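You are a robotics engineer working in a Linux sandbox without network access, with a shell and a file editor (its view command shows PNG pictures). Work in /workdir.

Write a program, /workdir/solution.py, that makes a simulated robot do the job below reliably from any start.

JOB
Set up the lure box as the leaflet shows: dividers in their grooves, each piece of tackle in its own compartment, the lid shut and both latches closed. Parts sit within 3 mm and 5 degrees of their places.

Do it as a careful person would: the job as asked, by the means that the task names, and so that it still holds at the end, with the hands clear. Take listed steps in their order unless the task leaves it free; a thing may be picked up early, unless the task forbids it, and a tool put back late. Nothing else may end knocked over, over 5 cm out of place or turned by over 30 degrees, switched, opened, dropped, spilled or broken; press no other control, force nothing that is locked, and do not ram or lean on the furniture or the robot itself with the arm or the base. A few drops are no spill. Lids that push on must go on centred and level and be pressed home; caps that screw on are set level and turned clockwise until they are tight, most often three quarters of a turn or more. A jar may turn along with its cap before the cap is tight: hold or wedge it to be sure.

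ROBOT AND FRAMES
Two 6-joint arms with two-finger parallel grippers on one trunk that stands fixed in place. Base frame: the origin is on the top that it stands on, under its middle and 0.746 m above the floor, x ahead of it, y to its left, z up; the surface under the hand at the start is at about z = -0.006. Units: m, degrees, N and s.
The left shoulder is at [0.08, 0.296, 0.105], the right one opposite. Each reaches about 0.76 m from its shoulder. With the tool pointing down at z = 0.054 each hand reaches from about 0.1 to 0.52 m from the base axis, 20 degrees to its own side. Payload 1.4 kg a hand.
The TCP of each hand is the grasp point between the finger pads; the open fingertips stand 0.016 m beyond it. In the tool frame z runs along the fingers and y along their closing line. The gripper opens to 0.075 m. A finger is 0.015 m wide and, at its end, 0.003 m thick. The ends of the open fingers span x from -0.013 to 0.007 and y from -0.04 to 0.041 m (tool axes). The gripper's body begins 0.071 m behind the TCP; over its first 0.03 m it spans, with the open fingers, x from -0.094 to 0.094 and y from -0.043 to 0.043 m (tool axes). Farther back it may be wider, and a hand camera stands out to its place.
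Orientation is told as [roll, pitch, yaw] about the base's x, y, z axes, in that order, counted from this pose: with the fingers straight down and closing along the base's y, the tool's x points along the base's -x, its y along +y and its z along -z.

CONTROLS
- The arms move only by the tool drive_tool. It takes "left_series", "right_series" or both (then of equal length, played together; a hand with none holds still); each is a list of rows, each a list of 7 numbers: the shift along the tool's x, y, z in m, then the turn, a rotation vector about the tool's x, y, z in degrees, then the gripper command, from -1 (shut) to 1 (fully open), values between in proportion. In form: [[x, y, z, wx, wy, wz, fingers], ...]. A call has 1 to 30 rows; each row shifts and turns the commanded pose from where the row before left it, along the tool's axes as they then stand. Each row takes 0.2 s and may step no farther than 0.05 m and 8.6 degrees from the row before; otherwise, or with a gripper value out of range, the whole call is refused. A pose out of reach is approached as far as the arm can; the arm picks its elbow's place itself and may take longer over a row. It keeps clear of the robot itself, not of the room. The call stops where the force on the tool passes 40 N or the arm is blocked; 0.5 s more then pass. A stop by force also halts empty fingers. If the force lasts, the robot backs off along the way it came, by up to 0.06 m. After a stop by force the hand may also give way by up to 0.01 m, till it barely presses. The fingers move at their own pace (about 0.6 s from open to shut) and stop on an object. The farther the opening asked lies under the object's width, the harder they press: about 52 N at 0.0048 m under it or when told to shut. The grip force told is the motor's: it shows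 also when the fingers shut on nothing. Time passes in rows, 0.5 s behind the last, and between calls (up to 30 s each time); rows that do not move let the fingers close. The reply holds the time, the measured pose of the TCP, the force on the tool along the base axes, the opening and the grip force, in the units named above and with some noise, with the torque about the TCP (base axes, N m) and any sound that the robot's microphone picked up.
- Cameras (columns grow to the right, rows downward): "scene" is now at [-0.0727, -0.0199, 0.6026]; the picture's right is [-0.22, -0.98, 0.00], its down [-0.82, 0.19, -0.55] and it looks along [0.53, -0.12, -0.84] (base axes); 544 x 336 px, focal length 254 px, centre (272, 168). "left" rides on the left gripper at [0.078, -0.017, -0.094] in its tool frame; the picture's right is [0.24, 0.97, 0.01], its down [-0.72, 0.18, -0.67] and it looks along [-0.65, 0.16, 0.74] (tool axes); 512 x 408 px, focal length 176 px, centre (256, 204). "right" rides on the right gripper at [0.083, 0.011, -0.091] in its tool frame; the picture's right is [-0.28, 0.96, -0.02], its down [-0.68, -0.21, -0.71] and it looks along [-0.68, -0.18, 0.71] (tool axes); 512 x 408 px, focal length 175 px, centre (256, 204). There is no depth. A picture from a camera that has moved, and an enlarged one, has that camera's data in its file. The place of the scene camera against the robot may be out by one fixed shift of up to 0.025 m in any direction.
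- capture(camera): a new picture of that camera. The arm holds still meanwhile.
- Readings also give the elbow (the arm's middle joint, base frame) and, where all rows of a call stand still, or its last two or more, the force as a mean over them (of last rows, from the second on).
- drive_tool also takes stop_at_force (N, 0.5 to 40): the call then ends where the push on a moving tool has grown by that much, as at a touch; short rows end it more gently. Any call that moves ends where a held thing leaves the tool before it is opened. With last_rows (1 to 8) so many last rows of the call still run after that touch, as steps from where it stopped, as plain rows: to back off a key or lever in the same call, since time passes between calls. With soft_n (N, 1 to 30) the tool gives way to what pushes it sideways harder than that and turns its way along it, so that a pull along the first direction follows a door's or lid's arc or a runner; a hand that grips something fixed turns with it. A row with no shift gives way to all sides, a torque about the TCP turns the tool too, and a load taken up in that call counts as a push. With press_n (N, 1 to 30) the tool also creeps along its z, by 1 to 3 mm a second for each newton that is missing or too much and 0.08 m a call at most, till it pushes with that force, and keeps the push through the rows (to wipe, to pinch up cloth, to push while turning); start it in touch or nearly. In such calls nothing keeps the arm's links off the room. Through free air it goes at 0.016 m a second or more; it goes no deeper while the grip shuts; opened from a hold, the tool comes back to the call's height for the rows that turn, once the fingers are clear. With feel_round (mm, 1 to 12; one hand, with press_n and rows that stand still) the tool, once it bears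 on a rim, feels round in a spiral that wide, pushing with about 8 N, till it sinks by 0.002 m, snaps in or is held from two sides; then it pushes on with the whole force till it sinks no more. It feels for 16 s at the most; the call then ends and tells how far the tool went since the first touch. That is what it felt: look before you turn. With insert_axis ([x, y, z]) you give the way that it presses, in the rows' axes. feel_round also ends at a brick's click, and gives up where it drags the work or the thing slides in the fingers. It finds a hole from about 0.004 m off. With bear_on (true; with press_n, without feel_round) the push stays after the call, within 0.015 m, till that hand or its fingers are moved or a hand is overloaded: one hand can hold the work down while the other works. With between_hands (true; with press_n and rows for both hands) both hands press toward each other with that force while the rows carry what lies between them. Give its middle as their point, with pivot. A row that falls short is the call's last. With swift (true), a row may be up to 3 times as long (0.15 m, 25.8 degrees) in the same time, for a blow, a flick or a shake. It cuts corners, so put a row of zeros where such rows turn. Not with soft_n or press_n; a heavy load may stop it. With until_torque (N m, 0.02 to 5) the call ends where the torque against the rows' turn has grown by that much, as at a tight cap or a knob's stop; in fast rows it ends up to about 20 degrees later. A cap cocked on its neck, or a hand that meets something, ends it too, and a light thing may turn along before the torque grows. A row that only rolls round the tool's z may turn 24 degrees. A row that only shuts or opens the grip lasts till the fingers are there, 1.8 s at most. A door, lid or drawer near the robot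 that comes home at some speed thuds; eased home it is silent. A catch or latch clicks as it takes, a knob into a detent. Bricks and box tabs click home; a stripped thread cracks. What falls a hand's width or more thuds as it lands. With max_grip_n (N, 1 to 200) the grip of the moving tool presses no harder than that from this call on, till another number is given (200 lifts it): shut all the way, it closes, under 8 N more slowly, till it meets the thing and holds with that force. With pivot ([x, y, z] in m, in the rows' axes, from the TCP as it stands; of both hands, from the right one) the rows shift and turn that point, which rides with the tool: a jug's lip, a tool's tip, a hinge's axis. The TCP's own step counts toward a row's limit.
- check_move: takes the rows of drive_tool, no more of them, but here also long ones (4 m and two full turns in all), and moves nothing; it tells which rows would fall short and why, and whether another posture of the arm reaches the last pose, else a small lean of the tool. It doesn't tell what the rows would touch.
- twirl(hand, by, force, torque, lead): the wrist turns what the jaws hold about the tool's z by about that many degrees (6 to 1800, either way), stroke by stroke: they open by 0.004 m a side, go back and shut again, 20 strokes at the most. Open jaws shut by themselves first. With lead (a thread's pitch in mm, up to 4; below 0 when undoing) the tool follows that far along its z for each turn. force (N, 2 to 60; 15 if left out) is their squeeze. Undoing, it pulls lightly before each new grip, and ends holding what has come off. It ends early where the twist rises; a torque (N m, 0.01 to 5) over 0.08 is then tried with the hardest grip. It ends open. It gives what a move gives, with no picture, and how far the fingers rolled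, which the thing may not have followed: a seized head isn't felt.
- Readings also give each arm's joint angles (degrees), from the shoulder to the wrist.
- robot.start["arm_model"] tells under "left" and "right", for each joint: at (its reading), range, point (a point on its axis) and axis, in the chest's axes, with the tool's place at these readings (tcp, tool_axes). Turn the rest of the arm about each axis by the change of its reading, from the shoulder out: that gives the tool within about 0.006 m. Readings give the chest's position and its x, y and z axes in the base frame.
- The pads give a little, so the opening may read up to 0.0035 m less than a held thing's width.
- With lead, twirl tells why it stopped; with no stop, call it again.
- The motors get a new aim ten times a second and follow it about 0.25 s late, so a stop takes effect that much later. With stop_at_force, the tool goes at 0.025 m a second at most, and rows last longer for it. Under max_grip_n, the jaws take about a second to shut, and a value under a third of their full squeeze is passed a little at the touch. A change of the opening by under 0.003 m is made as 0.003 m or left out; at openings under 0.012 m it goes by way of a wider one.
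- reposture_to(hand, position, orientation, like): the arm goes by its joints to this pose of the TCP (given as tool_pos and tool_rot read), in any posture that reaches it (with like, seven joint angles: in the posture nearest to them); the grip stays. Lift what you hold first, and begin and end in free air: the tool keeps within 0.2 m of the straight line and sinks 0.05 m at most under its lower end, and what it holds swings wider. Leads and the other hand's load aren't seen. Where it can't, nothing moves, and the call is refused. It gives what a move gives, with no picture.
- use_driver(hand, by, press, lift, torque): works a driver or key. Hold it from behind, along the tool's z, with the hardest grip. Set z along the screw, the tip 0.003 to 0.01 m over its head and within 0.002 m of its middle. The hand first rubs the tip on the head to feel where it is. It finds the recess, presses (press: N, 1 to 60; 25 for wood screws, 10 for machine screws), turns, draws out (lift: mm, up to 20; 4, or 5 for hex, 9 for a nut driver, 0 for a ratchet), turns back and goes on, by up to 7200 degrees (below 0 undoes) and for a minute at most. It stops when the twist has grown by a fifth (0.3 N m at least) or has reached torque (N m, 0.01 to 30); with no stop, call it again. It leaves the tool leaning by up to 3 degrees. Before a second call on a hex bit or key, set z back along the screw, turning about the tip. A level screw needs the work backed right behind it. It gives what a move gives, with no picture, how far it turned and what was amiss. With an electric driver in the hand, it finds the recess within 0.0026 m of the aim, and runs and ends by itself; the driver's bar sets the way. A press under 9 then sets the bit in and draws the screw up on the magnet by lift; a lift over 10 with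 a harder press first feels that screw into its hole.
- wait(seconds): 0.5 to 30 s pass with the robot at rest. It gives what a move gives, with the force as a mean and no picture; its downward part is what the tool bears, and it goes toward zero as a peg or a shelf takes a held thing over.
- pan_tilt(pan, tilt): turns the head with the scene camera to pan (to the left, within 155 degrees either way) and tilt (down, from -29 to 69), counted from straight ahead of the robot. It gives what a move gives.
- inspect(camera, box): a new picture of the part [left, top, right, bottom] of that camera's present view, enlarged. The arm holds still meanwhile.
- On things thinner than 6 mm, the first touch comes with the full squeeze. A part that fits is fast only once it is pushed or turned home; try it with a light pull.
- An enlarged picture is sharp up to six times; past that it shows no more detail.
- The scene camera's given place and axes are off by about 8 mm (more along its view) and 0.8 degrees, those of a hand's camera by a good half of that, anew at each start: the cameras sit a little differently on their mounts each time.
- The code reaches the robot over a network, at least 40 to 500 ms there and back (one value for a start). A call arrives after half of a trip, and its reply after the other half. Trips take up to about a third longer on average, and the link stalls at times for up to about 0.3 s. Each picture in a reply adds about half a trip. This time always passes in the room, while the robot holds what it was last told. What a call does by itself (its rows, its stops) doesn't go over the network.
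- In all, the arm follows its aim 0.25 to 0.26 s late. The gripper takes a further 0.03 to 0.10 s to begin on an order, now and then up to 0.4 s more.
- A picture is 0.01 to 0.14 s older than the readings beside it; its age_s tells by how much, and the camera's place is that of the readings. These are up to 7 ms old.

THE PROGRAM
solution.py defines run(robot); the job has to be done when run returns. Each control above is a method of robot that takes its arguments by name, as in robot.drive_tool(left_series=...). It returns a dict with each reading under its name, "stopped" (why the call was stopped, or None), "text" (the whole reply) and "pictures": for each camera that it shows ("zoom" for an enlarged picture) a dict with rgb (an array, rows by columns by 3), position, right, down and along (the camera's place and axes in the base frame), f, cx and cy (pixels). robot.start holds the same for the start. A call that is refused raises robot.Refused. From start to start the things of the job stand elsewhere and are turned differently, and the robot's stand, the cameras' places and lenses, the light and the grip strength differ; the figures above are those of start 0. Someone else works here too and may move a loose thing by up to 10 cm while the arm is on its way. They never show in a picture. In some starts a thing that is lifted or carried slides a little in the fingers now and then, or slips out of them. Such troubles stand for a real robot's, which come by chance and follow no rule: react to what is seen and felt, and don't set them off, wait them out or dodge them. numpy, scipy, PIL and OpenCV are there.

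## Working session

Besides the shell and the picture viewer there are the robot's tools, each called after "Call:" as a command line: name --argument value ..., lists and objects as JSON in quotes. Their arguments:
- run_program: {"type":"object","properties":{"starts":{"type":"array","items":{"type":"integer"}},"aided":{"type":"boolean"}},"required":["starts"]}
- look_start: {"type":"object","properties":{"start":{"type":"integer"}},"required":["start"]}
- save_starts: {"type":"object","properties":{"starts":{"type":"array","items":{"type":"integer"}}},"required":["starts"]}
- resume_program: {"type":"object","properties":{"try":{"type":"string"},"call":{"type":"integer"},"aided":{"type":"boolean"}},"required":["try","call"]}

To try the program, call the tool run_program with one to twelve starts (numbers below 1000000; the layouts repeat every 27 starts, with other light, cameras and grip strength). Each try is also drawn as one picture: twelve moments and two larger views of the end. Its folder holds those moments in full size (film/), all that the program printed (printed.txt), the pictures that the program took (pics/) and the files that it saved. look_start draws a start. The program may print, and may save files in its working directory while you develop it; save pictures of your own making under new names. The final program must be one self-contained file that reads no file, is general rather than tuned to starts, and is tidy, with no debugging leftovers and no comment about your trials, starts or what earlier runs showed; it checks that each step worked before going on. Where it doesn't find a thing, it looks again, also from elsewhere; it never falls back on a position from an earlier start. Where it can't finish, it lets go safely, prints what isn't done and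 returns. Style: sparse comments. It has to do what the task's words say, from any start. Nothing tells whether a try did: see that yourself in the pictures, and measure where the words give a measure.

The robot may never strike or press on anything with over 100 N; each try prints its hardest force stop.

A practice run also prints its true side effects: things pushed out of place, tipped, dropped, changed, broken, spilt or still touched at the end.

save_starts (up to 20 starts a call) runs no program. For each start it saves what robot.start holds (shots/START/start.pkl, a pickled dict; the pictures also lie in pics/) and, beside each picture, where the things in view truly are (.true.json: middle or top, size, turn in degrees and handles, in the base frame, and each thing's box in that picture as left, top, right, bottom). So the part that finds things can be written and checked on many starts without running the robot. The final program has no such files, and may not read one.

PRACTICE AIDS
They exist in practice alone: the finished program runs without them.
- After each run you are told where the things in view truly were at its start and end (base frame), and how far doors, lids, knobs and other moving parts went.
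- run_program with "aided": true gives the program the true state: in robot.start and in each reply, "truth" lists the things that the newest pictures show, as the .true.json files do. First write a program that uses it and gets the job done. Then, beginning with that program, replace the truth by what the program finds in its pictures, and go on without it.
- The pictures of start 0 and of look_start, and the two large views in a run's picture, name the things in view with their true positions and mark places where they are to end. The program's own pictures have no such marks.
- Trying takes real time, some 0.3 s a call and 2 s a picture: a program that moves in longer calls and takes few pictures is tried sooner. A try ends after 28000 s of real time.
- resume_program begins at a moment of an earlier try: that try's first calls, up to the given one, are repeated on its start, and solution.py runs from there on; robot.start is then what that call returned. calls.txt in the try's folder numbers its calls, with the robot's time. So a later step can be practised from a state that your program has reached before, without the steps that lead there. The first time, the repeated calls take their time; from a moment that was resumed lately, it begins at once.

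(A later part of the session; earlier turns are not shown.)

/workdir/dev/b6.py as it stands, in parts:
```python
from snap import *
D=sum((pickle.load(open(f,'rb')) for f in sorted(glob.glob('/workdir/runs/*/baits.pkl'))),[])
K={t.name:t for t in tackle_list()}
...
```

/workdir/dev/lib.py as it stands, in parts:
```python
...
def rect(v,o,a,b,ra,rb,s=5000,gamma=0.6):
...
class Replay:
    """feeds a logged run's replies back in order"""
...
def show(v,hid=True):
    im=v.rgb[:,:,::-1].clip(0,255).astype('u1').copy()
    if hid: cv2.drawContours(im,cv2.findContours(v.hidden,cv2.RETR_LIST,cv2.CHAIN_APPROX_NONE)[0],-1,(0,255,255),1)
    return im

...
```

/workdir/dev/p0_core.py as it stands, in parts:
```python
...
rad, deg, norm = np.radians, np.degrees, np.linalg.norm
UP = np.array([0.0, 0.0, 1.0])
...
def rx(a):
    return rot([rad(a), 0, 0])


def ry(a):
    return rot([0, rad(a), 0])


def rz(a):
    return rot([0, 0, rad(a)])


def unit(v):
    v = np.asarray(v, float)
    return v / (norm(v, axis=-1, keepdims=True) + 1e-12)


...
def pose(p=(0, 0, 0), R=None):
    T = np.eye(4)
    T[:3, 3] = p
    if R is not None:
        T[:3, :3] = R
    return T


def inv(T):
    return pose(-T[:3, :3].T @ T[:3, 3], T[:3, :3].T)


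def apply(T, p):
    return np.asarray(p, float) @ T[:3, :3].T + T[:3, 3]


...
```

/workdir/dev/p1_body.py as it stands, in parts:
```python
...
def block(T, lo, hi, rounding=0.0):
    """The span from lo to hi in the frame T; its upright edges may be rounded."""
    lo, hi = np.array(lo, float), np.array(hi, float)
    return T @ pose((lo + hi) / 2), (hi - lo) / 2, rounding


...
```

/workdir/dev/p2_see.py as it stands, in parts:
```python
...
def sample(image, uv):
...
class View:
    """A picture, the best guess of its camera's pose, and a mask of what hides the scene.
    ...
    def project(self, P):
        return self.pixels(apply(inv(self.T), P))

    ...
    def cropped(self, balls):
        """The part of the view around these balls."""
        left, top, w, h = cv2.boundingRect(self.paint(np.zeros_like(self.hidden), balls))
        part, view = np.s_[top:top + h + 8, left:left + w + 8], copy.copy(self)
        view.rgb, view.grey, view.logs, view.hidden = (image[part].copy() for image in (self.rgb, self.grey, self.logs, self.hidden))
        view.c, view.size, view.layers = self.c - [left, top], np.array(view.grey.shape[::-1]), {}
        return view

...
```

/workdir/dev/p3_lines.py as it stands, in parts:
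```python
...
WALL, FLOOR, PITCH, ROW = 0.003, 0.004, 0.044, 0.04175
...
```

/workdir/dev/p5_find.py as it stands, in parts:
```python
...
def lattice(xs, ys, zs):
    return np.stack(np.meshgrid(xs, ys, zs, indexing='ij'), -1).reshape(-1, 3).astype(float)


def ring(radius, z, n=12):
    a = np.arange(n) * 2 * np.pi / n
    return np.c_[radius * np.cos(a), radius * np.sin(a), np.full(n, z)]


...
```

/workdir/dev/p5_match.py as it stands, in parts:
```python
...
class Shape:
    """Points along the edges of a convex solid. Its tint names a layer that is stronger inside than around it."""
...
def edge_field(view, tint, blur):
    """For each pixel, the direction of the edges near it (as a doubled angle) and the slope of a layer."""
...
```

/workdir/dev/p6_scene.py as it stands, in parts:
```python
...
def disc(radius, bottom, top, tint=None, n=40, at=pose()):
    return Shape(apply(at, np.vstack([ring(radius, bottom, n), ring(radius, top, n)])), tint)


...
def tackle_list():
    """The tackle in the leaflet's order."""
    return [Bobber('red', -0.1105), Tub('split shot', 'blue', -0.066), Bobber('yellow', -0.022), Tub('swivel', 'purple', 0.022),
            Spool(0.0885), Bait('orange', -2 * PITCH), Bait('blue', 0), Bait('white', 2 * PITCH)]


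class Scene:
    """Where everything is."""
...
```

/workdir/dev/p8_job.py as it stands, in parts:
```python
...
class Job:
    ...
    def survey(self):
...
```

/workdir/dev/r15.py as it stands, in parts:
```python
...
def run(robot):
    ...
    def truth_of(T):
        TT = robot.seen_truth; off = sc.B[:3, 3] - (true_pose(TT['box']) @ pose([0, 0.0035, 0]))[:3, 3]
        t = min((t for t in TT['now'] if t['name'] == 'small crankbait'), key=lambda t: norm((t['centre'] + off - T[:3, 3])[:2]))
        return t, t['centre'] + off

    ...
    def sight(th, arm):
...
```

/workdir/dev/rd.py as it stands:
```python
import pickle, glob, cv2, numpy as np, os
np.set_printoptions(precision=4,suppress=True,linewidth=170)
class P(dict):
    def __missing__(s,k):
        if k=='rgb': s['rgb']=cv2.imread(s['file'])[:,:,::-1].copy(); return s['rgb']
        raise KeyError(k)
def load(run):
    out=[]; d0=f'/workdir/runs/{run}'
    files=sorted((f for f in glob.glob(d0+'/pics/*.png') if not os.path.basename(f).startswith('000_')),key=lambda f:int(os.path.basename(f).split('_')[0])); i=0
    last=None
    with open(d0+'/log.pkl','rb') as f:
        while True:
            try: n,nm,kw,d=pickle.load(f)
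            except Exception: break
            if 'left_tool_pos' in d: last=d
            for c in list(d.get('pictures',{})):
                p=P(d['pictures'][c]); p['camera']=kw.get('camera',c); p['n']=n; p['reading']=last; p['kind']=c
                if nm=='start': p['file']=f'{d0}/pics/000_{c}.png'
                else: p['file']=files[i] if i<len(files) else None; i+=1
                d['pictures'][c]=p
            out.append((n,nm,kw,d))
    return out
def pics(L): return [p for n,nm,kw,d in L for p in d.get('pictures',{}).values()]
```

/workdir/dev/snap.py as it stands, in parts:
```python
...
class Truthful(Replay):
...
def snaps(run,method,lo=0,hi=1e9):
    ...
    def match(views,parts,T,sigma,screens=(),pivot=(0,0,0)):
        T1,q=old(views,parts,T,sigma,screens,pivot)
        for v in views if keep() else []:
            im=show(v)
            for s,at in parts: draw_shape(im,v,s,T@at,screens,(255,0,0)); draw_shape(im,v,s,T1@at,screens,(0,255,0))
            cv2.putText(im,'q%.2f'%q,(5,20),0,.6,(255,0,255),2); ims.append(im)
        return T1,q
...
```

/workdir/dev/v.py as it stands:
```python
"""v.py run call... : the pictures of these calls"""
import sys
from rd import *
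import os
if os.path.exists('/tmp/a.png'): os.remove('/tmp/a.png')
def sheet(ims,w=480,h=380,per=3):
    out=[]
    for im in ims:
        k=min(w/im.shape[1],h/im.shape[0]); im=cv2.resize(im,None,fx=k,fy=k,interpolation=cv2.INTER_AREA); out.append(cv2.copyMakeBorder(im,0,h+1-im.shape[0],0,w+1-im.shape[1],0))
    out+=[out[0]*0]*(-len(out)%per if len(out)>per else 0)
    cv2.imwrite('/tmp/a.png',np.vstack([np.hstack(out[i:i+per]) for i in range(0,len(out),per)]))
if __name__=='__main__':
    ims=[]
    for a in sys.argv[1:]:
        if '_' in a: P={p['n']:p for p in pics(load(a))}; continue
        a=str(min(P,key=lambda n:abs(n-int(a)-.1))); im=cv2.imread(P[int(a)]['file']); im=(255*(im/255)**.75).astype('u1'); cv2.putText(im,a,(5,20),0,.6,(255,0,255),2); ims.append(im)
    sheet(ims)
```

```bash
cd /workdir; for r in runs/047_*; do echo $r; grep -a "roll \|^[0-9]* [0-9]* lying\|^[0-9]* [0-9]* seat\|TROUB\|gripped" $r/out.txt | sed -E "s/'name': 'small crankbait', //; s/np\.(float|int)64//g; s/, 'box.*//; s/'centre': \[[^]]*\],//; s/(\.[0-9]{3})[0-9]+/\1/g; s/'sign'[^,]*, //; s/crankbait//" | cut -c1-170; done | awk '!/lying|seat/ || ++k%2==0' | head -90; cat /tmp/snap.log; sed -n 1,30p dev/p1_body.py
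```

```text
runs/047_start427
81 117 roll -37.700 -0.699
114 174 lying orange  {'step': 0, 'total': 0, 'from': 0} { 'size': [0.069, 0.024, 0.018], 'yaw': -41.0, 'tilt': 0, 'foot_top_z': [-0.008, 0.01]}
117 180 gripped None 0.001 18.700 [-0.2, 1.6, 3.1]
124 195 roll -47.114 -inf
124 195 roll 31.743 8.887
129 209 lying blue  {'step': 0, 'total': 0, 'from': 0} { 'size': [0.069, 0.024, 0.018], 'yaw': 79.0, 'tilt': 0, 'foot_top_z': [-0.008, 0.01]}
135 218 gripped None 0.001 18.400 [1.3, -0.2, 2.7]
144 234 lying blue  {'step': (31.742), 'total': (31.742), 'from': 0} { 'size': [0.069, 0.024, 0.018], 'yaw': 82.0, 'tilt': 0, 'foot_top_z': [-0.008, 0.01]}
144 234 roll 45.901 -inf
144 234 roll 38.458 1.334
150 240 lying white  {'step': 0, 'total': 0, 'from': 0} { 'size': [0.069, 0.024, 0.018], 'yaw': -36.0, 'tilt': 0, 'foot_top_z': [-0.008, 0.01]}
155 248 gripped None 0.001 16.900 [0.9, 0.5, 0.3]
164 263 roll 41.758 -1.423
167 266 lying white  {'step': (38.458), 'total': (38.458), 'from': 90} { 'size': [0.069, 0.024, 0.018], 'yaw': -27.0, 'tilt': 90, 'foot_top_z': [-0.019, 0.016]}
173 274 gripped None 0.001 17.600 [0.6, 0.8, 3.1]
182 289 lying white  {'step': (41.758), 'total': (80.216), 'from': 90} { 'size': [0.069, 0.024, 0.018], 'yaw': -28.0, 'tilt': 90, 'foot_top_z': [-0.019, 0.016]}
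182 289 roll 39.686 0.810
188 295 lying white  {'step': (41.758), 'total': (80.216), 'from': 90} { 'size': [0.069, 0.024, 0.018], 'yaw': -28.0, 'tilt': 90, 'foot_top_z': [-0.019, 0.016]}
192 302 gripped None 0.001 17.600 [0.2, -0.2, 2.7]
201 318 roll 36.243 4.272
204 321 lying white  {'step': (39.686), 'total': (119.902), 'from': 129} { 'size': [0.069, 0.024, 0.018], 'yaw': -25.0, 'tilt': 129, 'foot_top_z': [-0.019, 0.021]}
211 330 gripped None 0.001 18.700 [0.9, -1.7, 2.6]
220 345 lying white  {'step': (36.243), 'total': (156.145), 'from': 129} { 'size': [0.069, 0.024, 0.018], 'yaw': -21.0, 'tilt': 155, 'foot_top_z': [-0.012, 0.015]}
220 345 roll 35.292 5.710
226 354 lying white  {'step': (36.243), 'total': (156.145), 'from': 155} { 'size': [0.069, 0.024, 0.018], 'yaw': -21.0, 'tilt': 155, 'foot_top_z': [-0.012, 0.015]}
229 360 gripped None 0.001 16.600 [1.8, 0.7, 3.3]
238 375 roll 33.092 7.411
242 383 lying white  {'step': (35.292), 'total': (191.437), 'from': 98} { 'size': [0.069, 0.024, 0.018], 'yaw': -19.0, 'tilt': 98, 'foot_top_z': [-0.012, 0.019]}
250 393 gripped None 0.001 17.600 [0.3, -3.7, 0.7]
258 407 lying white  {'step': (33.091), 'total': (224.529), 'from': 98} { 'size': [0.069, 0.024, 0.018], 'yaw': -17.0, 'tilt': 48, 'foot_top_z': [-0.013, 0.018]}
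258 407 roll 49.025 -inf
runs/047_start428
60 79 roll 47.734 -inf
60 79 roll -34.235 7.593
66 87 lying blue  {'step': 0, 'total': 0, 'from': 0} { 'size': [0.069, 0.024, 0.018], 'yaw': -137.0, 'tilt': 0, 'foot_top_z': [-0.004, 0.014]}
71 93 gripped None 0.002 18.100 [3.4, 0.0, 0.9]
78 105 roll -47.769 -inf
78 105 roll -33.505 5.405
110 170 lying white  {'step': 0, 'total': 0, 'from': 0} { 'size': [0.069, 0.024, 0.018], 'yaw': 130.0, 'tilt': 0, 'foot_top_z': [-0.004, 0.014]}
116 176 gripped None 0.001 18.500 [-0.4, 2.1, 1.8]
125 192 lying white  {'step': (-33.505), 'total': (-33.505), 'from': 0} { 'size': [0.069, 0.024, 0.018], 'yaw': 131.0, 'tilt': 48, 'foot_top_z': [-0.009, 0.022]}
125 192 roll -46.955 -inf
runs/047_start431
127 174 roll 41.412 -0.277
134 186 lying orange  {'step': 0, 'total': 0, 'from': 0} { 'size': [0.069, 0.024, 0.018], 'yaw': -73.0, 'tilt': 0, 'foot_top_z': [-0.006, 0.012]}
137 192 gripped None 0.001 17.100 [-0.7, 1.1, 3.5]
150 208 roll 46.546 -inf
150 208 roll 45.567 -inf
150 208 roll 29.908 12.428
153 211 lying white  {'step': 0, 'total': 0, 'from': 0} { 'size': [0.069, 0.024, 0.018], 'yaw': 117.0, 'tilt': 0, 'foot_top_z': [-0.006, 0.012]}
160 219 gripped None 0.001 17.900 [-0.6, -2.6, 2.3]
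169 235 lying white  {'step': (29.907), 'total': (29.907), 'from': 0} { 'size': [0.069, 0.024, 0.018], 'yaw': 119.0, 'tilt': 90, 'foot_top_z': [-0.017, 0.017]}
169 235 roll 39.608 -0.006
175 240 lying white  {'step': (29.907), 'total': (29.907), 'from': 90} { 'size': [0.069, 0.024, 0.018], 'yaw': 119.0, 'tilt': 90, 'foot_top_z': [-0.017, 0.017]}
179 246 gripped None 0.001 16.300 [1.0, -1.5, 0.1]
188 263 roll 37.664 3.804
191 266 lying white  {'step': (39.608), 'total': (69.516), 'from': 90} { 'size': [0.069, 0.024, 0.018], 'yaw': 114.0, 'tilt': 90, 'foot_top_z': [-0.017, 0.017]}
198 274 gripped None 0.001 17.500 [-0.6, 0.8, 2.9]
207 290 lying white  {'step': (37.664), 'total': (107.180), 'from': 90} { 'size': [0.069, 0.024, 0.018], 'yaw': 117.0, 'tilt': 126, 'foot_top_z': [-0.017, 0.023]}
207 290 roll 44.884 -inf
runs/047_start434
49 78 roll 48.083 -inf
49 78 roll -39.378 -1.239
82 139 lying blue  {'step': 0, 'total': 0, 'from': 0} { 'size': [0.069, 0.024, 0.018], 'yaw': -143.0, 'tilt': 0, 'foot_top_z': [-0.001, 0.017]}
85 144 gripped None 0.001 18.600 [1.6, -0.6, 3.2]
94 159 roll -39.872 1.146
97 162 lying blue  {'step': (-39.378), 'total': (-39.378), 'from': 48} { 'size': [0.069, 0.024, 0.018], 'yaw': -143.0, 'tilt': 48, 'foot_top_z': [-0.006, 0.025]}
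103 170 gripped None 0.001 17.200 [1.3, -0.8, 2.8]
112 185 lying blue  {'step': (-39.872), 'total': (-79.250), 'from': 48} { 'size': [0.069, 0.024, 0.018], 'yaw': -144.0, 'tilt': 98, 'foot_top_z': [-0.005, 0.026]}
112 185 roll -32.916 12.120
118 190 lying blue  {'step': (-39.872), 'total': (-79.250), 'from': 98} { 'size': [0.069, 0.024, 0.018], 'yaw': -144.0, 'tilt': 98, 'foot_top_z': [-0.005, 0.026]}
122 196 gripped None 0.001 16.500 [-0.7, -0.7, 2.7]
129 211 roll -49.801 -inf
129 211 roll -34.612 3.602
133 222 lying white  {'step': 0, 'total': 0, 'from': 0} { 'size': [0.069, 0.024, 0.018], 'yaw': 24.0, 'tilt': 0, 'foot_top_z': [-0.001, 0.017]}
139 230 gripped None 0.001 16.300 [0.6, 0.3, 2.5]
153 245 lying white  {'step': (-34.612), 'total': (-34.612), 'from': 0} { 'size': [0.069, 0.024, 0.018], 'yaw': 20.0, 'tilt': 48, 'foot_top_z': [-0.006, 0.025]}
153 245 roll -32.086 3.406
160 250 lying white  {'step': (-34.612), 'total': (-34.612), 'from': 48} { 'size': [0.069, 0.024, 0.018], 'yaw': 20.0, 'tilt': 48, 'foot_top_z': [-0.006, 0.025]}
164 256 gripped None 0.001 17.500 [3.4, -1.5, -0.4]
178 271 roll -32.473 1.781
184 283 lying white  {'step': (-32.086), 'total': (-66.698), 'from': 98} { 'size': [0.069, 0.024, 0.018], 'yaw': 18.0, 'tilt': 98, 'foot_top_z': [-0.005, 0.026]}
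192 293 gripped None 0.001 16.600 [-0.1, 0.1, -0.5]
204 306 lying white  {'step': (-32.472), 'total': (-99.171), 'from': 98} { 'size': [0.069, 0.024, 0.018], 'yaw': 15.0, 'tilt': 155, 'foot_top_z': [-0.005, 0.022]}
204 306 roll -47.077 -inf
046_start435 695 696 203
046_start428 726 727 213

# ---------------------------------------------------------------- solids: blocks, and balls (x, y, z, radius)

def beads(a, b, n):
    return np.linspace(np.array(a, float), np.array(b, float), n)


def moved(T, balls):
    return np.c_[apply(T, balls[:, :3]), balls[:, 3]]


def block(T, lo, hi, rounding=0.0):
    """The span from lo to hi in the frame T; its upright edges may be rounded."""
    lo, hi = np.array(lo, float), np.array(hi, float)
    return T @ pose((lo + hi) / 2), (hi - lo) / 2, rounding


def drum(T, radius, bottom, top):
    return block(T, [-radius, -radius, bottom], [radius, radius, top], radius)


def around(balls):
    """A block that holds these balls."""
    middle = balls[:, :3].mean(0)
    axes = np.linalg.svd(balls[:, :3] - middle)[2].T
    local = (balls[:, :3] - middle) @ axes
    return block(pose(middle, axes), (local - balls[:, 3:]).min(0), (local + balls[:, 3:]).max(0))


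def corners(b):
```

```bash
cd /workdir/dev
cat > rk.py <<'E'
"""rk.py run... : stores the inputs of the rack fits in rack/RUN.pkl"""
from snap import *
import re,glob
class Got(Exception): pass
def pack(v,c=None):
    k=v if c is None else v.cropped(np.array([[*c,.3]]))
    return dict(png=cv2.imencode('.png',k.rgb.clip(0,255).round().astype('u1'))[1],f=k.f,cx=k.c[0]+.5,cy=k.c[1]+.5,T=k.T,hidden=cv2.imencode('.png',k.hidden)[1],white=k.white,camera=v.camera)
def unpack(p):
    v=View(dict(p,rgb=cv2.imdecode(p['png'],1)),p['T']); v.hidden,v.white,v.camera=cv2.imdecode(p['hidden'],0),p['white'],p['camera']; return v
def one(run):
    res=[]; logged=[]
    for l in open(f'/workdir/runs/{run}/out.txt'):
        m=re.match(r'(\d+) \d+ rack \[([^]]*)\] (\S+) (\S+)',l)
        if m: logged.append((int(m[1]),pose(np.array(m[2].split(),float),rz(float(m[3]))),float(m[4])))
    def keep(kind,sc,views,true):
        res.append(dict(run=run,call=job.rig.robot.i,kind=kind,views=[pack(v) for v in views],rack=sc.rack,slots=[(d.slot,d.measured) for d in sc.racked],B=sc.B,furniture=sc.furniture,tackle=[t.T for t in sc.tackle],true=true))
    def sr(sc,views,guess=None):
        t=[T for n,T,q in logged if n==job.rig.robot.i and q>.3]
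        if t: keep('hand',sc,views,t[0])
        raise Got
    lib.Scene.sight_rack,lib.Scene.refresh=sr,lambda *a,**k:None
    for i,job,(th,*a) in snaps(run,'sight'):
        if th.slot is not None:
            try: job.sight(th,*a)
            except (Got,Trouble,Replay.End,KeyError,TypeError,AssertionError,AttributeError) as e: pass
    if res:
        true,first=res[0]['true'],res[0]['call']; calls=[n for n,T,q in logged if n<first]
        def fr(sc,views,*a):
            keep('find',sc,views,true)
            if job.rig.robot.i>=max(calls): raise Got
        lib.Scene.find_rack=fr; lib.Scene.find_tackle=lambda *a:False
        for i,job,a in list(snaps(run,'survey'))[:1]:
            try: job.survey()
            except (Got,Trouble,Replay.End,KeyError,TypeError,AssertionError,AttributeError) as e: pass
    pickle.dump(res,open(f'rack/{run}.pkl','wb')); return run[2:3]+run[9:],len(res),sum(r['kind']=='find' for r in res)
def samples(pattern='*'):
    for f in sorted(glob.glob(f'/workdir/dev/rack/{pattern}.pkl')): yield from pickle.load(open(f,'rb'))
def setup(s):
    sc=Scene(None); sc.supposed_box=s['B']; sc.furniture=s['furniture']; sc.rack=s['rack']
    for t,T in zip(sc.tackle,s['tackle']): t.T=T
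    for d,sl in itertools.zip_longest(sc.dividers,s['slots']): d.slot,d.measured=sl or (None,False)
    return sc,[unpack(p) for p in s['views']]
if __name__=='__main__':
    from multiprocessing import Pool
    os.makedirs('rack',exist_ok=True)
    with Pool(2,maxtasksperchild=1) as P: print(P.map(one,sys.argv[1:],1))
E
cat /tmp/snap.log; pgrep -f snap.py | wc -l
```

```text
046_start435 695 696 203
046_start428 726 727 213
046_start429 715 716 215
3
```

```bash
cd /workdir/dev; cat > ba.py <<'E'
"""rolled bait samples"""
from snap import *
from v import sheet
import glob
def samples():
    for f in sorted(glob.glob('/workdir/runs/*/baits.pkl')):
        for s in pickle.load(open(f,'rb')):
            s['run']=f.split('/')[-2]; s['roll']={0:0,48:-48,98:-98,155:-155,90:90}.get(s['t']['tilt'],s['t']['tilt']); yield s
def setup(s):
    views=[]
    for p in s['views']:
        v=View(p,p['T']); v.hidden,v.white,v.camera=p['hidden'],p['white'],'right'; views.append(v)
    sc=Scene(None); sc.supposed_box=s['B']; sc.blocks=lambda skip=():s['blocks']+[block(pose(9*UP),[0,0,0],[1,1,1])]
    return sc,[t for t in sc.tackle if t.name==s['name']][0],views
if __name__=='__main__':
    ims=[]; S=sorted((s for s in samples() if s['roll']),key=lambda s:(s['roll'],s['name']))
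    import collections; print(collections.Counter((s['name'][0],s['roll']) for s in S))
    seen=collections.Counter()
    for s in S:
        seen[s['name'],s['roll']]+=1
        if seen[s['name'],s['roll']] not in (1,2,5): continue
        sc,th,(v,)=setup(s); v=v.cropped(np.array([[*s['true'],.042]])); im=(255*(show(v,0)/255)**.75).astype('u1'); cv2.putText(im,'%d'%s['roll'],(5,30),0,1,(255,0,255),2); ims.append(im)
    sheet(ims,230,230,6)
E
python3 ba.py
```

```text
Traceback (most recent call last):
  File "/workdir/dev/ba.py", line 16, in <module>
    ims=[]; S=sorted((s for s in samples() if s['roll']),key=lambda s:(s['roll'],s['name']))
              ~~~~~~^^^^^^^^^^^^^^^^^^^^^^^^^^^^^^^^^^^^^^^^^^^^^^^^^^^^^^^^^^^^^^^^^^^^^^^^
  File "/workdir/dev/ba.py", line 16, in <genexpr>
    ims=[]; S=sorted((s for s in samples() if s['roll']),key=lambda s:(s['roll'],s['name']))
                                 ~~~~~~~^^
  File "/workdir/dev/ba.py", line 8, in samples
    s['run']=f.split('/')[-2]; s['roll']={0:0,48:-48,98:-98,155:-155,90:90}.get(s['t']['tilt'],s['t']['tilt']); yield s
                                                                                ~^^^^^
KeyError: 't'
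```

View /tmp/a.png

```text
The path /tmp/a.png does not exist. Please provide a valid path.
```

```bash
cd /workdir/dev; ls ../runs/*/baits.pkl | head -30 | tr '\n' ' '; sed -i "s#runs/\*/baits.pkl#runs/04[7-9]*/baits.pkl#" ba.py; python3 ba.py; cat b5.py b6.py | head -70
```

```text
../runs/029_start114/baits.pkl ../runs/029_start116/baits.pkl ../runs/029_start118/baits.pkl ../runs/034_start216/baits.pkl ../runs/034_start218/baits.pkl ../runs/034_start219/baits.pkl ../runs/034_start220/baits.pkl ../runs/034_start222/baits.pkl ../runs/034_start223/baits.pkl ../runs/034_start224/baits.pkl ../runs/034_start225/baits.pkl ../runs/047_start427/baits.pkl ../runs/047_start428/baits.pkl ../runs/047_start431/baits.pkl ../runs/047_start434/baits.pkl Counter({('w', 90): 12, ('w', -98): 6, ('w', -48): 5, ('w', -155): 4, ('b', -48): 4, ('b', -98): 3, ('w', 129): 3, ('b', -155): 1, ('o', -48): 1, ('o', 90): 1, ('w', 126): 1})
"""collects bait views with the truth -> b5.pkl"""
from snap import *
def one(run):
    out=[]
    for method in('sight','sight_held'):
        seen={}
        for i,job,args in snaps(run,method):
            t=args[0]
            if not isinstance(t,Bait): continue
            kind='held' if method=='sight_held' else 'seat' if t.seat is not None else 'hover'
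            seen[t.name,kind]=seen.get((t.name,kind),0)+1
            if seen[t.name,kind]>2: continue
            def outline(thing,views,T,sigma):
                if thing is not t: return T,0.
                TT=job.rig.robot.seen_truth; c=[x for x in TT['now'] if x['name'].endswith('crankbait')]
                if not c: raise Trouble
                box=TT.get('box') or next(x for e in job.rig.robot.L[i::-1] for x in e[3].get('truth') or [] if x['name']=='lure box')
                D=job.scene.B@inv(true_box([box])); x=min(c,key=lambda x:norm(apply(D,x['centre'])-T[:3,3]))
                Tt=D@pose(x['centre'],rz(x['yaw']))@pose([.002,.002,-.009])
                if norm(Tt[:3,3]-T[:3,3])<.025:
                    vs=[v.cropped(np.array([[*Tt[:3,3],.07]])) for v in views]
                    for v in vs: v.layers={}
                    out.append(dict(run=run,call=i,name=t.name,kind=kind,views=vs,T=T,true=Tt,tilt=x.get('tilt'),screens=job.scene.screens(views,T,[t])))
                raise Trouble
            job.scene.outline=outline; job.scene.refresh=lambda *a,**k:0
            try: getattr(job,method)(*args)
            except (Trouble,Replay.End): pass
            except Exception as e: print(run,i,repr(e)[:80])
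    return out
if __name__=='__main__':
    from multiprocessing import Pool
    runs=[d.split('/')[-1] for a in sys.argv[1:] for d in sorted(glob.glob('/workdir/runs/%s*'%a))]
    with Pool(2,maxtasksperchild=1) as P:
        for r,o in zip(runs,P.imap(one,runs)): pickle.dump(o,open('/workdir/runs/%s/baits.pkl'%r,'wb')); print(r,len(o))
from snap import *
D=sum((pickle.load(open(f,'rb')) for f in sorted(glob.glob('/workdir/runs/*/baits.pkl'))),[])
K={t.name:t for t in tackle_list()}
if __name__=='__main__':
    rows=[]
    xs,ys=np.arange(-45,40,.2)/1e3,np.arange(20,-20,-.2)/1e3
    X,Y=np.meshgrid(xs,ys); w=np.interp(X,*Bait.profile.T[:2],left=1e-4,right=1e-4); h=np.interp(X,*Bait.profile.T[::2],left=0,right=0)
    P=np.dstack([X,Y,.009+h*np.sqrt(np.clip(1-(Y/w)**2,0,1))])
    for name in('orange crankbait','blue crankbait','white crankbait'):
        ims=[]
        for d in D:
            if d['name']!=name or d['kind']=='held': continue
            v=d['views'][0]; T,q=match([v],[(s,pose()) for s in K[name].shapes],d['true'],[.002,.002,0,0,0,.02],d['screens'])
            el=unit(apply(inv(T),v.T[:3,3])-[-.02,0,.014])[2]
            im=sample(np.float32(v.rgb),v.project(apply(T,P.reshape(-1,3))).reshape(*X.shape,2))
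            im=(255*(im/im.max())**.7).astype('u1')[...,::-1].copy()
            for x in range(-40,40,10): cv2.line(im,((x+45)*5,97),((x+45)*5,103),(0,255,0))
            cv2.putText(im,'%s %.2f'%(d['kind'],el),(3,15),0,.5,(255,0,255)); ims.append((el,im))
        ims.sort(key=lambda a:-a[0]); rows.append(np.vstack([a[1] for a in ims[:4]]))
    cv2.imwrite('/tmp/a.png',np.hstack(rows))
```

View /tmp/a.png

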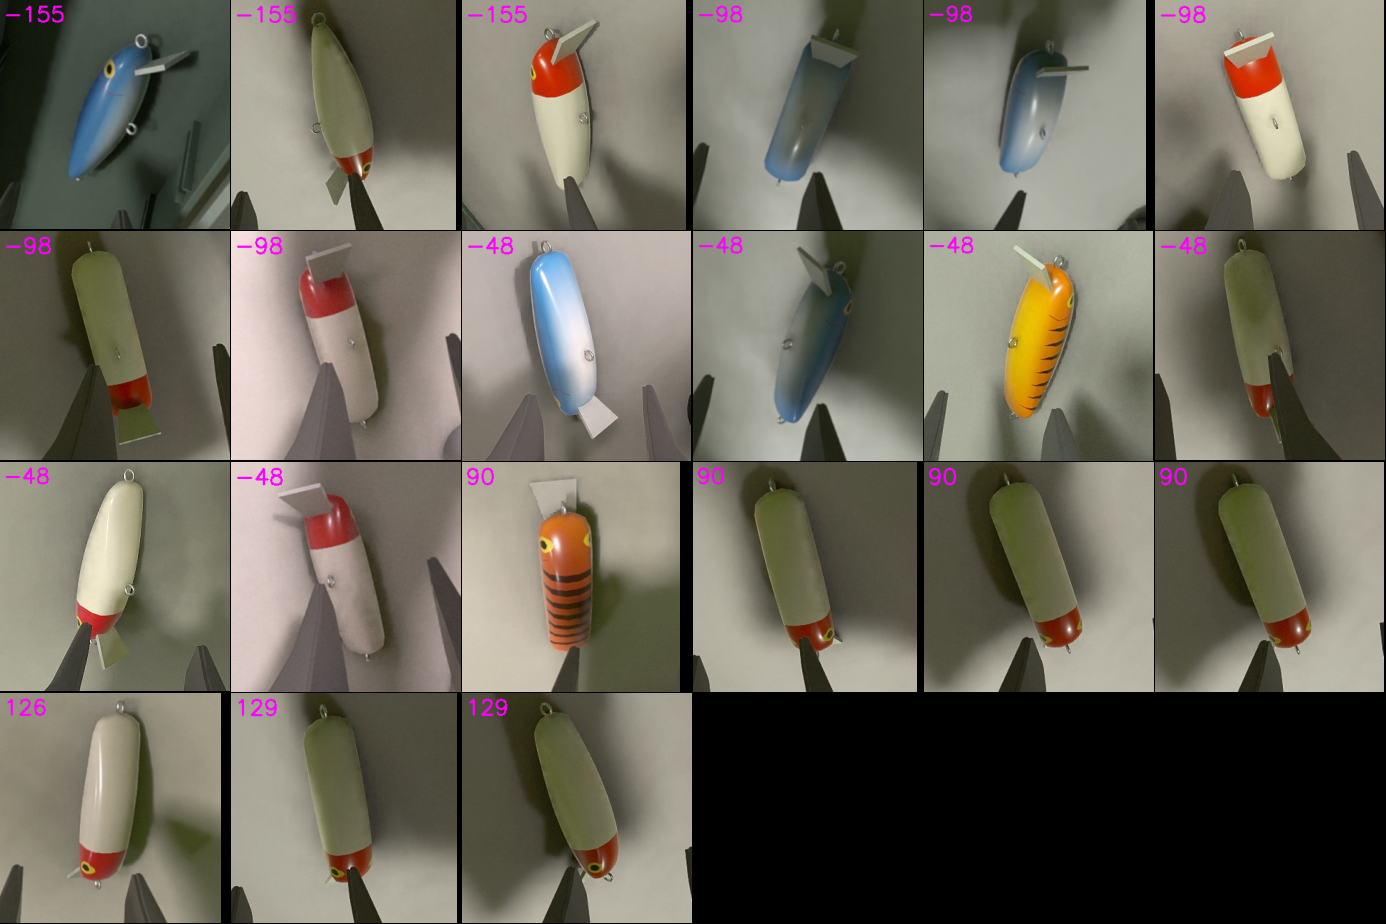

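```bash
cd /workdir/dev; cat > k30.py <<'E'
from ba import *
ims=[]
for s in samples():
    if s['roll'] in (90,-98,129,126,-48):
        sc,th,(v,)=setup(s); T=pose(s['true'],rz(s['t']['yaw'])@rx(s['roll']))@pose([.002,.002,-.009])
        d=unit(apply(inv(T),v.T[:3,3])-[0,0,.009])
        ims.append((abs(d[1]),rect(v,apply(T,[0,0,.009]),T[:3,0],T[:3,2],(-.046,.044),(-.018,.018),7500),s['roll'],d))
ims.sort(key=lambda a:-a[0])
for _,im,r,d in ims: cv2.putText(im,'%d %s'%(r,d.round(2)),(30,260),0,.6,(255,0,255),2)
sheet([a[1] for a in ims[:8]],675,270,2)
E
python3 k30.py
```

```text
(no output)
```

View /tmp/a.png

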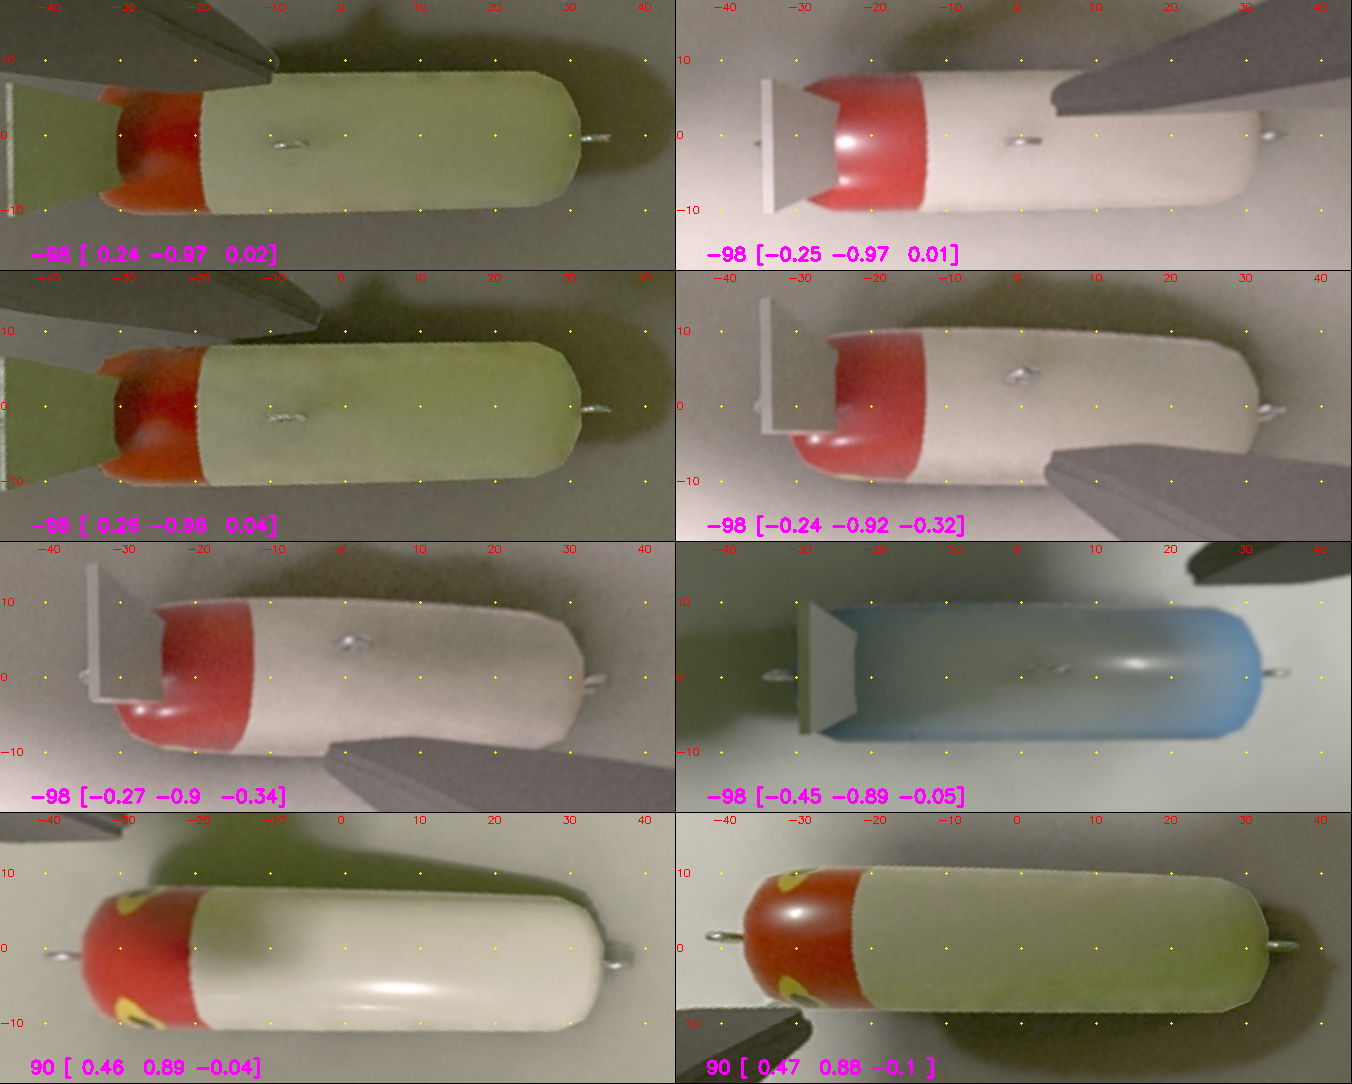

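```bash
cd /workdir/dev; cat b7.py k18.py; cat /tmp/snap.log; pgrep -f snap.py | wc -l; du -sh ../runs/034_start216/baits.pkl; free -m
```

```text
from b6 import *
old_layer=lib.new_layer
def new_layer(view,name):
    if name=='dark': return -layer(view,'light')
    if name in CH: return np.log(cv2.GaussianBlur(view.rgb,(0,0),.7)+10.)@CH[name]
    return old_layer(view,name)
CH={'cool':[-1,0,1],'warm':[1,-.5,-.5]}
lib.new_layer=new_layer
prof=np.array([[-31.3,-29.5,-25,-19.5,-14.4,-5,5,15,25,31,34],[1.5,3.8,6.2,7.9,8.9,9.7,9.2,7.8,5.4,3.3,1.5]]).T/1000
pts=np.vstack([np.c_[np.full(20,x),ring(w,0,20)[:,:2]*[1,.94]+[0,.009]] for x,w in prof])
def dot(T,r,tint=None,n=12): return Shape(apply(T,np.vstack([ring(r,0,n),ring(r,1e-4,n)])),tint)
EYE=pose([-.0225,.0028,.0152],rx(-22)@ry(-15))
rings=[dot(pose([x,y,.009]),.002,None,10) for x,y in((-.0335,0),(.0358,0),(-.0035,-.0113))]
def shapes(name,var):
    c=name.split()[0]
    if var=='old': return K[name].shapes
    ch='c' in var
    S=[Shape(pts),Shape(pts[:100],'warm' if ch else 'red')] if c=='white' else [Shape(pts,{'blue':'cool','orange':'warm'}[c] if ch else c)]
    return S+[Bait.lip]+[dot(EYE,.0015,'dark',16)]*('e' in var)+[dot(EYE,.0029,None,12)]*('i' in var)+rings*('r' in var)
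def test(var):
    rng=np.random.default_rng(0); R=[]
    for d in D:
        if d['tilt'] and d['tilt']>8: continue
        parts=[(s,pose()) for s in shapes(d['name'],var)]; sg=[.003,.003,.0003,0,0,.12]
        for v in d['views']:
            T0=d['true']@pose([*rng.normal(size=2)*.002,0],rz(rng.normal()*3))
            f=lambda T: match([v],parts,T,sg,d['screens'],.009*UP)
            T,q=f(T0); _,qf=f(T0@pose(R=rz(180))); Tw,qw=f(T0@pose(rz(rng.uniform(0,360))@[.018,0,0],rz(rng.uniform(-40,40))))
            R.append([*local(d['true'],T)[[0,1,5]],q,qf,qw if apart(T,Tw)>.005 else 0,{'hover':0,'seat':1,'held':2}[d['kind']]+(v.camera=='scene')])
    R=np.array(R); o=var
    for k in range(4):
        r=R[R[:,-1]==k]; o+='\n  %d n%d mean %s sd %s q %s flip margin %s wrong %s'%(k,len(r),r[:,:3].mean(0).round(1),r[:,:3].std(0).round(1),np.percentile(r[:,3],[0,10,50]).round(2),np.percentile(r[:,3]-r[:,4],[0,10,50]).round(2),np.percentile(r[:,5],[90,100]).round(2))
    return o
if __name__=='__main__':
    from multiprocessing import Pool
    with Pool(2) as P:
        for o in P.imap(test,sys.argv[1:]): print(o,flush=True)
from lib import *
vec=lambda s:np.array(s.split(),float)
R=[]
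for f in sorted(glob.glob('../runs/03[4-9]*/out.txt')+glob.glob('../runs/04*/out.txt')):
    if sys.argv[1:] and not any(a in f for a in sys.argv[1:]): continue
    hold=None; held=None; st=None
    for l in open(f):
        m=re.match(r'(\d+) \d+ take (.*?) -?\d+\.\d+ (left|right) \((.*?)\)',l)
        if m: hold=(m[3],vec(m[4].replace(',',' '))); held=None; last=int(m[1])
        m=re.match(r'(\d+) \d+ held (\S+) \[(.*?)\] est-truth \[(.*?)\] yaw \S+ tilt (\d+)',l)
        if m: held=(vec(m[4]),int(m[5]))
        m=re.match(r'(\d+) \d+ (down 0.003|gripped)',l)
        if m: last=int(m[1])
        m=re.match(r'(\d+) \d+ set \[(.*?)\]',l)
        if m: st=(vec(m[2]),int(m[1])-last,m[1])
        m=re.match(r'(\d+) \d+ seat (.*?) (\d\.\d+) \[(.*?)\] est-truth \[(.*?)\] yaw \S+ tilt (\d+)',l)
        if m and st:
            R.append(dict(n=m[2].split()[-1],name=m[2],run=f[8:20],call=st[2],hold=hold,held=held,set=st[0],tries=st[1],est=vec(m[4]),E=vec(m[5]),tilt=int(m[6]))); st=None
for n in 'bobber tub spool crankbait'.split():
    for first in (True,False):
        r=[x for x in R if x['n']==n and (x['held'] is not None)==first and x['tilt']<4]
        if len(r)<3: continue
        D=np.array([x['est'][:2]-x['set'][:2] for x in r]); E=np.array([x['E'][:2] for x in r])
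        s='%s first=%s n=%d est-set sd %s redo %.2f seatE sd %s'%(n,first,len(r),D.std(0).round(1),np.mean([norm(x['est'][:2])>1.7 for x in r]),E.std(0).round(1))
        if first:
            H=np.array([x['held'][0][:2] for x in r]); s+=' heldE-seatE sd %s  rest sd %s'%((H-E).std(0).round(1),(D+H-E).std(0).round(1))
        print(s)
if len(sys.argv)<2:
  for x in R:
    if x['n']=='tub' and norm(x['est'][:2]-x['set'][:2])>2.6: print(x['run'],x['call'],x['name'][:3],x['hold'][0][0],x['hold'][1],x['held'] and (x['held'][0]-x['E']).round(1),x['held'] and x['held'][1],x['tries'],x['set'].round(1),x['est'][:2])
046_start435 695 696 203
046_start428 726 727 213
046_start429 715 716 215
046_start430 882 883 224
3
42M	../runs/034_start216/baits.pkl
               total        used        free      shared  buff/cache   available
Mem:            3984        1046        2311          13         921        2938
Swap:              0           0           0
```

```bash
cd /workdir/dev; cat > k31.py <<'E'
from ba import *
K={t.name:t for t in tackle_list()}
def level():
    for f in sorted(glob.glob('/workdir/runs/0[0-3]*/baits.pkl')+glob.glob('/workdir/runs/04[0-2]*/baits.pkl')):
        for d in pickle.load(open(f,'rb')):
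            if not(d['tilt'] and d['tilt']>8): yield d
def true_T(s):
    T=pose(s['true'],rz(s['t']['yaw'])@rx(s['roll']))@pose([.002,.002,0]); T[2,3]=s['B'][2,3]+.009+FLOOR*(s['kind']=='seat'); return T@pose(-.009*UP)
if __name__=='__main__':
  D=[]
  for d in level():
    if d['kind']!='held' or len(D)%2: D.append([d['name'],d['views'][0].cropped(np.array([[*apply(d['true'],.009*UP),.048]])),d['true'],d['screens'],0 if d['kind']!='held' else 1])
  D=D[::2]
  for s in samples():
    if s['roll']: sc,th,(v,)=setup(s); D.append([s['name'],v.cropped(np.array([[*s['true'],.05]])),true_T(s),s['blocks'],s['roll']])
  p=dict(x0=-31.3,x1=-29.5,x2=-25,x8=26,x9=31,x10=33,w0=1.5,w1=3.8,w2=6.2,w3=7.9,w4=8.9,w5=9.7,w6=9.2,w7=7.8,w8=5.2,w9=3.3,w10=1.5,h0=3,h1=6.5,h=9,h9=6.5,h10=3,
   ex=-22.5,ey=2.8,ez=8,er=-28,ep=-5,e1=1.5,e2=2.9,lx=-26.5,ly=-5.5,la=220,ll=12.5,l0=6,l1=8.5,ax=-33.5,bx=35.3,cx=-3.5,cy=-11.3,rr=2)
  def model(p):
    xs=[p['x0'],p['x1'],p['x2'],-19.5,-14.4,-5,5,15,p['x8'],p['x9'],p['x10']]; hs=[p['h0'],p['h1']]+[p['h']]*7+[p['h9'],p['h10']]
    pts=np.vstack([np.c_[np.full(20,x),ring(1,0,20)[:,:2]*[p['w%d'%k],h]+[0,9]] for k,(x,h) in enumerate(zip(xs,hs))])/1e3
    lip=Shape(apply(pose([p['lx'],p['ly'],9],rz(p['la'])),np.vstack([lattice([0],[-.6,.6],[-p['l0'],p['l0']]),lattice([p['ll']],[-.6,.6],[-p['l1'],p['l1']])]))/1e3)
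    eyes=[[disc(r/1e3,0,1e-4,t,n,pose(np.array([p['ex'],p['ey'],9+s*p['ez']])/1e3,rx(s*p['er'])@ry(s*p['ep']))) for r,t,n in((p['e1'],'dark',16),(p['e2'],None,12))] for s in(1,-1)]
    ey=[disc(p['rr']/1e3,.009,.0091,None,10,pose([x/1e3,y/1e3,0])) for x,y in((p['ax'],0),(p['bx'],0),(p['cx'],p['cy']))]
    body={'w':[Shape(pts),Shape(pts[:100],'warm')],'b':[Shape(pts,'cool')],'o':[Shape(pts,'warm')]}
    def parts(d):
        e=unit(apply(inv(d[2]),d[1].T[:3,3])); return [(s,pose()) for s in body[d[0][0]]+[lip]*int(e[1]<.6)+eyes[0]*int(e@[0,.47,.88]>.25)+eyes[1]*int(e@[0,.47,-.88]>.25)+ey[:2+int(e[1]<.5)]]
    return parts
  def score(p):
    parts=model(p); Q=[]
    for d in D:
        got=most=1e-6
        for s,_ in parts(d):
            P,w,W=s.seen(d[1],d[2],d[3])
            if len(P): got+=(sample(edge_field(d[1],s.tint,1),d[1].project(apply(d[2],P)))*w).sum(); most+=W
        Q.append(got/most)
    return np.array(Q)
  R=np.array([d[4] for d in D]); print(len(D))
  for rnd,st in enumerate((.6,.4,.25,.15,0)):
    parts=model(p)
    for d in D:
        d[2]=match([d[1]],parts(d),d[2],np.array([.002,.002,.0015*bool(d[4]),.04*(d[4]>1 or d[4]<0),.1*bool(d[4]),.03])*(1 if rnd==0 else .3),d[3],.009*UP)[0]
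    Q=score(p); print({int(r):Q[R==r].mean().round(2) for r in set(R)},flush=True); best=Q.mean()
    for d in D:
        for k in [k for k in d[1].layers if not(isinstance(k,tuple) and k[1]==1)]: d[1].layers[k]=None
    for k in p if st else []:
        for sg in (1,-1):
            q=dict(p); q[k]=round(p[k]+sg*st*(8 if k in('er','ep') else 4 if k=='la' else .5 if k in('e1','e2','rr') else 1),2); m=score(q).mean()
            if m>best+2e-4: p,best=q,m; break
    print(p,flush=True)
  for r in set(R): print(r,np.array([[deg(np.arcsin(d[2][2,0])),deg(np.arctan2(d[2][2,1],d[2][2,2]))] for d in D if d[4]==r]).mean(0).round(1))
E
timeout 570 python3 k31.py
```

```text
83
{0: np.float64(0.41), 129: np.float64(0.35), 126: np.float64(0.5), -155: np.float64(0.41), -48: np.float64(0.4), 90: np.float64(0.35), -98: np.float64(0.32)}
{'x0': -30.7, 'x1': -29.5, 'x2': -25, 'x8': 25.4, 'x9': 31.6, 'x10': 33, 'w0': 0.9, 'w1': 3.8, 'w2': 5.6, 'w3': 7.9, 'w4': 8.9, 'w5': 9.7, 'w6': 9.2, 'w7': 7.8, 'w8': 5.2, 'w9': 2.7, 'w10': 1.5, 'h0': 2.4, 'h1': 7.1, 'h': 9, 'h9': 7.1, 'h10': 3, 'ex': -22.5, 'ey': 2.8, 'ez': 8, 'er': -23.2, 'ep': -9.8, 'e1': 1.5, 'e2': 2.9, 'lx': -26.5, 'ly': -5.5, 'la': 220, 'll': 12.5, 'l0': 5.4, 'l1': 8.5, 'ax': -33.5, 'bx': 35.3, 'cx': -2.9, 'cy': -11.3, 'rr': 2}
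{0: np.float64(0.44), 129: np.float64(0.35), 126: np.float64(0.5), -155: np.float64(0.44), -48: np.float64(0.41), 90: np.float64(0.36), -98: np.float64(0.37)}
{'x0': -30.7, 'x1': -29.5, 'x2': -25, 'x8': 25.4, 'x9': 31.6, 'x10': 33, 'w0': 0.9, 'w1': 3.8, 'w2': 5.6, 'w3': 7.9, 'w4': 8.9, 'w5': 9.7, 'w6': 9.2, 'w7': 7.8, 'w8': 5.2, 'w9': 2.3, 'w10': 1.5, 'h0': 2.4, 'h1': 7.1, 'h': 9, 'h9': 7.1, 'h10': 3.4, 'ex': -22.5, 'ey': 2.8, 'ez': 8, 'er': -23.2, 'ep': -9.8, 'e1': 1.5, 'e2': 2.9, 'lx': -26.5, 'ly': -5.5, 'la': 220, 'll': 12.5, 'l0': 5.4, 'l1': 8.5, 'ax': -33.5, 'bx': 35.3, 'cx': -2.9, 'cy': -11.3, 'rr': 2}
{0: np.float64(0.44), 129: np.float64(0.36), 126: np.float64(0.51), -155: np.float64(0.44), -48: np.float64(0.42), 90: np.float64(0.37), -98: np.float64(0.38)}
{'x0': -30.7, 'x1': -29.5, 'x2': -25, 'x8': 25.4, 'x9': 31.6, 'x10': 33, 'w0': 0.9, 'w1': 3.8, 'w2': 5.6, 'w3': 7.9, 'w4': 8.9, 'w5': 9.7, 'w6': 9.2, 'w7': 7.8, 'w8': 5.2, 'w9': 2.3, 'w10': 1.5, 'h0': 2.4, 'h1': 6.85, 'h': 9, 'h9': 7.1, 'h10': 3.4, 'ex': -22.5, 'ey': 2.8, 'ez': 8, 'er': -23.2, 'ep': -9.8, 'e1': 1.5, 'e2': 2.77, 'lx': -26.5, 'ly': -5.5, 'la': 220, 'll': 12.25, 'l0': 5.4, 'l1': 8.25, 'ax': -33.5, 'bx': 35.3, 'cx': -2.9, 'cy': -11.3, 'rr': 2.12}
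{0: np.float64(0.45), 129: np.float64(0.36), 126: np.float64(0.51), -155: np.float64(0.45), -48: np.float64(0.43), 90: np.float64(0.37), -98: np.float64(0.38)}
{'x0': -30.7, 'x1': -29.5, 'x2': -25, 'x8': 25.4, 'x9': 31.6, 'x10': 33, 'w0': 0.9, 'w1': 3.8, 'w2': 5.6, 'w3': 7.9, 'w4': 8.9, 'w5': 9.7, 'w6': 9.2, 'w7': 7.8, 'w8': 5.2, 'w9': 2.3, 'w10': 1.35, 'h0': 2.4, 'h1': 6.85, 'h': 9, 'h9': 7.1, 'h10': 3.4, 'ex': -22.65, 'ey': 2.8, 'ez': 8, 'er': -23.2, 'ep': -9.8, 'e1': 1.43, 'e2': 2.77, 'lx': -26.5, 'ly': -5.5, 'la': 220.6, 'll': 12.25, 'l0': 5.4, 'l1': 8.25, 'ax': -33.5, 'bx': 35.45, 'cx': -2.9, 'cy': -11.3, 'rr': 2.12}
{0: np.float64(0.45), 129: np.float64(0.36), 126: np.float64(0.51), -155: np.float64(0.45), -48: np.float64(0.43), 90: np.float64(0.37), -98: np.float64(0.38)}
{'x0': -30.7, 'x1': -29.5, 'x2': -25, 'x8': 25.4, 'x9': 31.6, 'x10': 33, 'w0': 0.9, 'w1': 3.8, 'w2': 5.6, 'w3': 7.9, 'w4': 8.9, 'w5': 9.7, 'w6': 9.2, 'w7': 7.8, 'w8': 5.2, 'w9': 2.3, 'w10': 1.35, 'h0': 2.4, 'h1': 6.85, 'h': 9, 'h9': 7.1, 'h10': 3.4, 'ex': -22.65, 'ey': 2.8, 'ez': 8, 'er': -23.2, 'ep': -9.8, 'e1': 1.43, 'e2': 2.77, 'lx': -26.5, 'ly': -5.5, 'la': 220.6, 'll': 12.25, 'l0': 5.4, 'l1': 8.25, 'ax': -33.5, 'bx': 35.45, 'cx': -2.9, 'cy': -11.3, 'rr': 2.12}
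0 [0. 0.]
129 [ -2.  128.7]
126 [ -2.6 126.9]
-155 [  -0.3 -155.8]
-48 [ -0.9 -47.9]
90 [-1.3 89.9]
-98 [ -2.9 -98.1]
```

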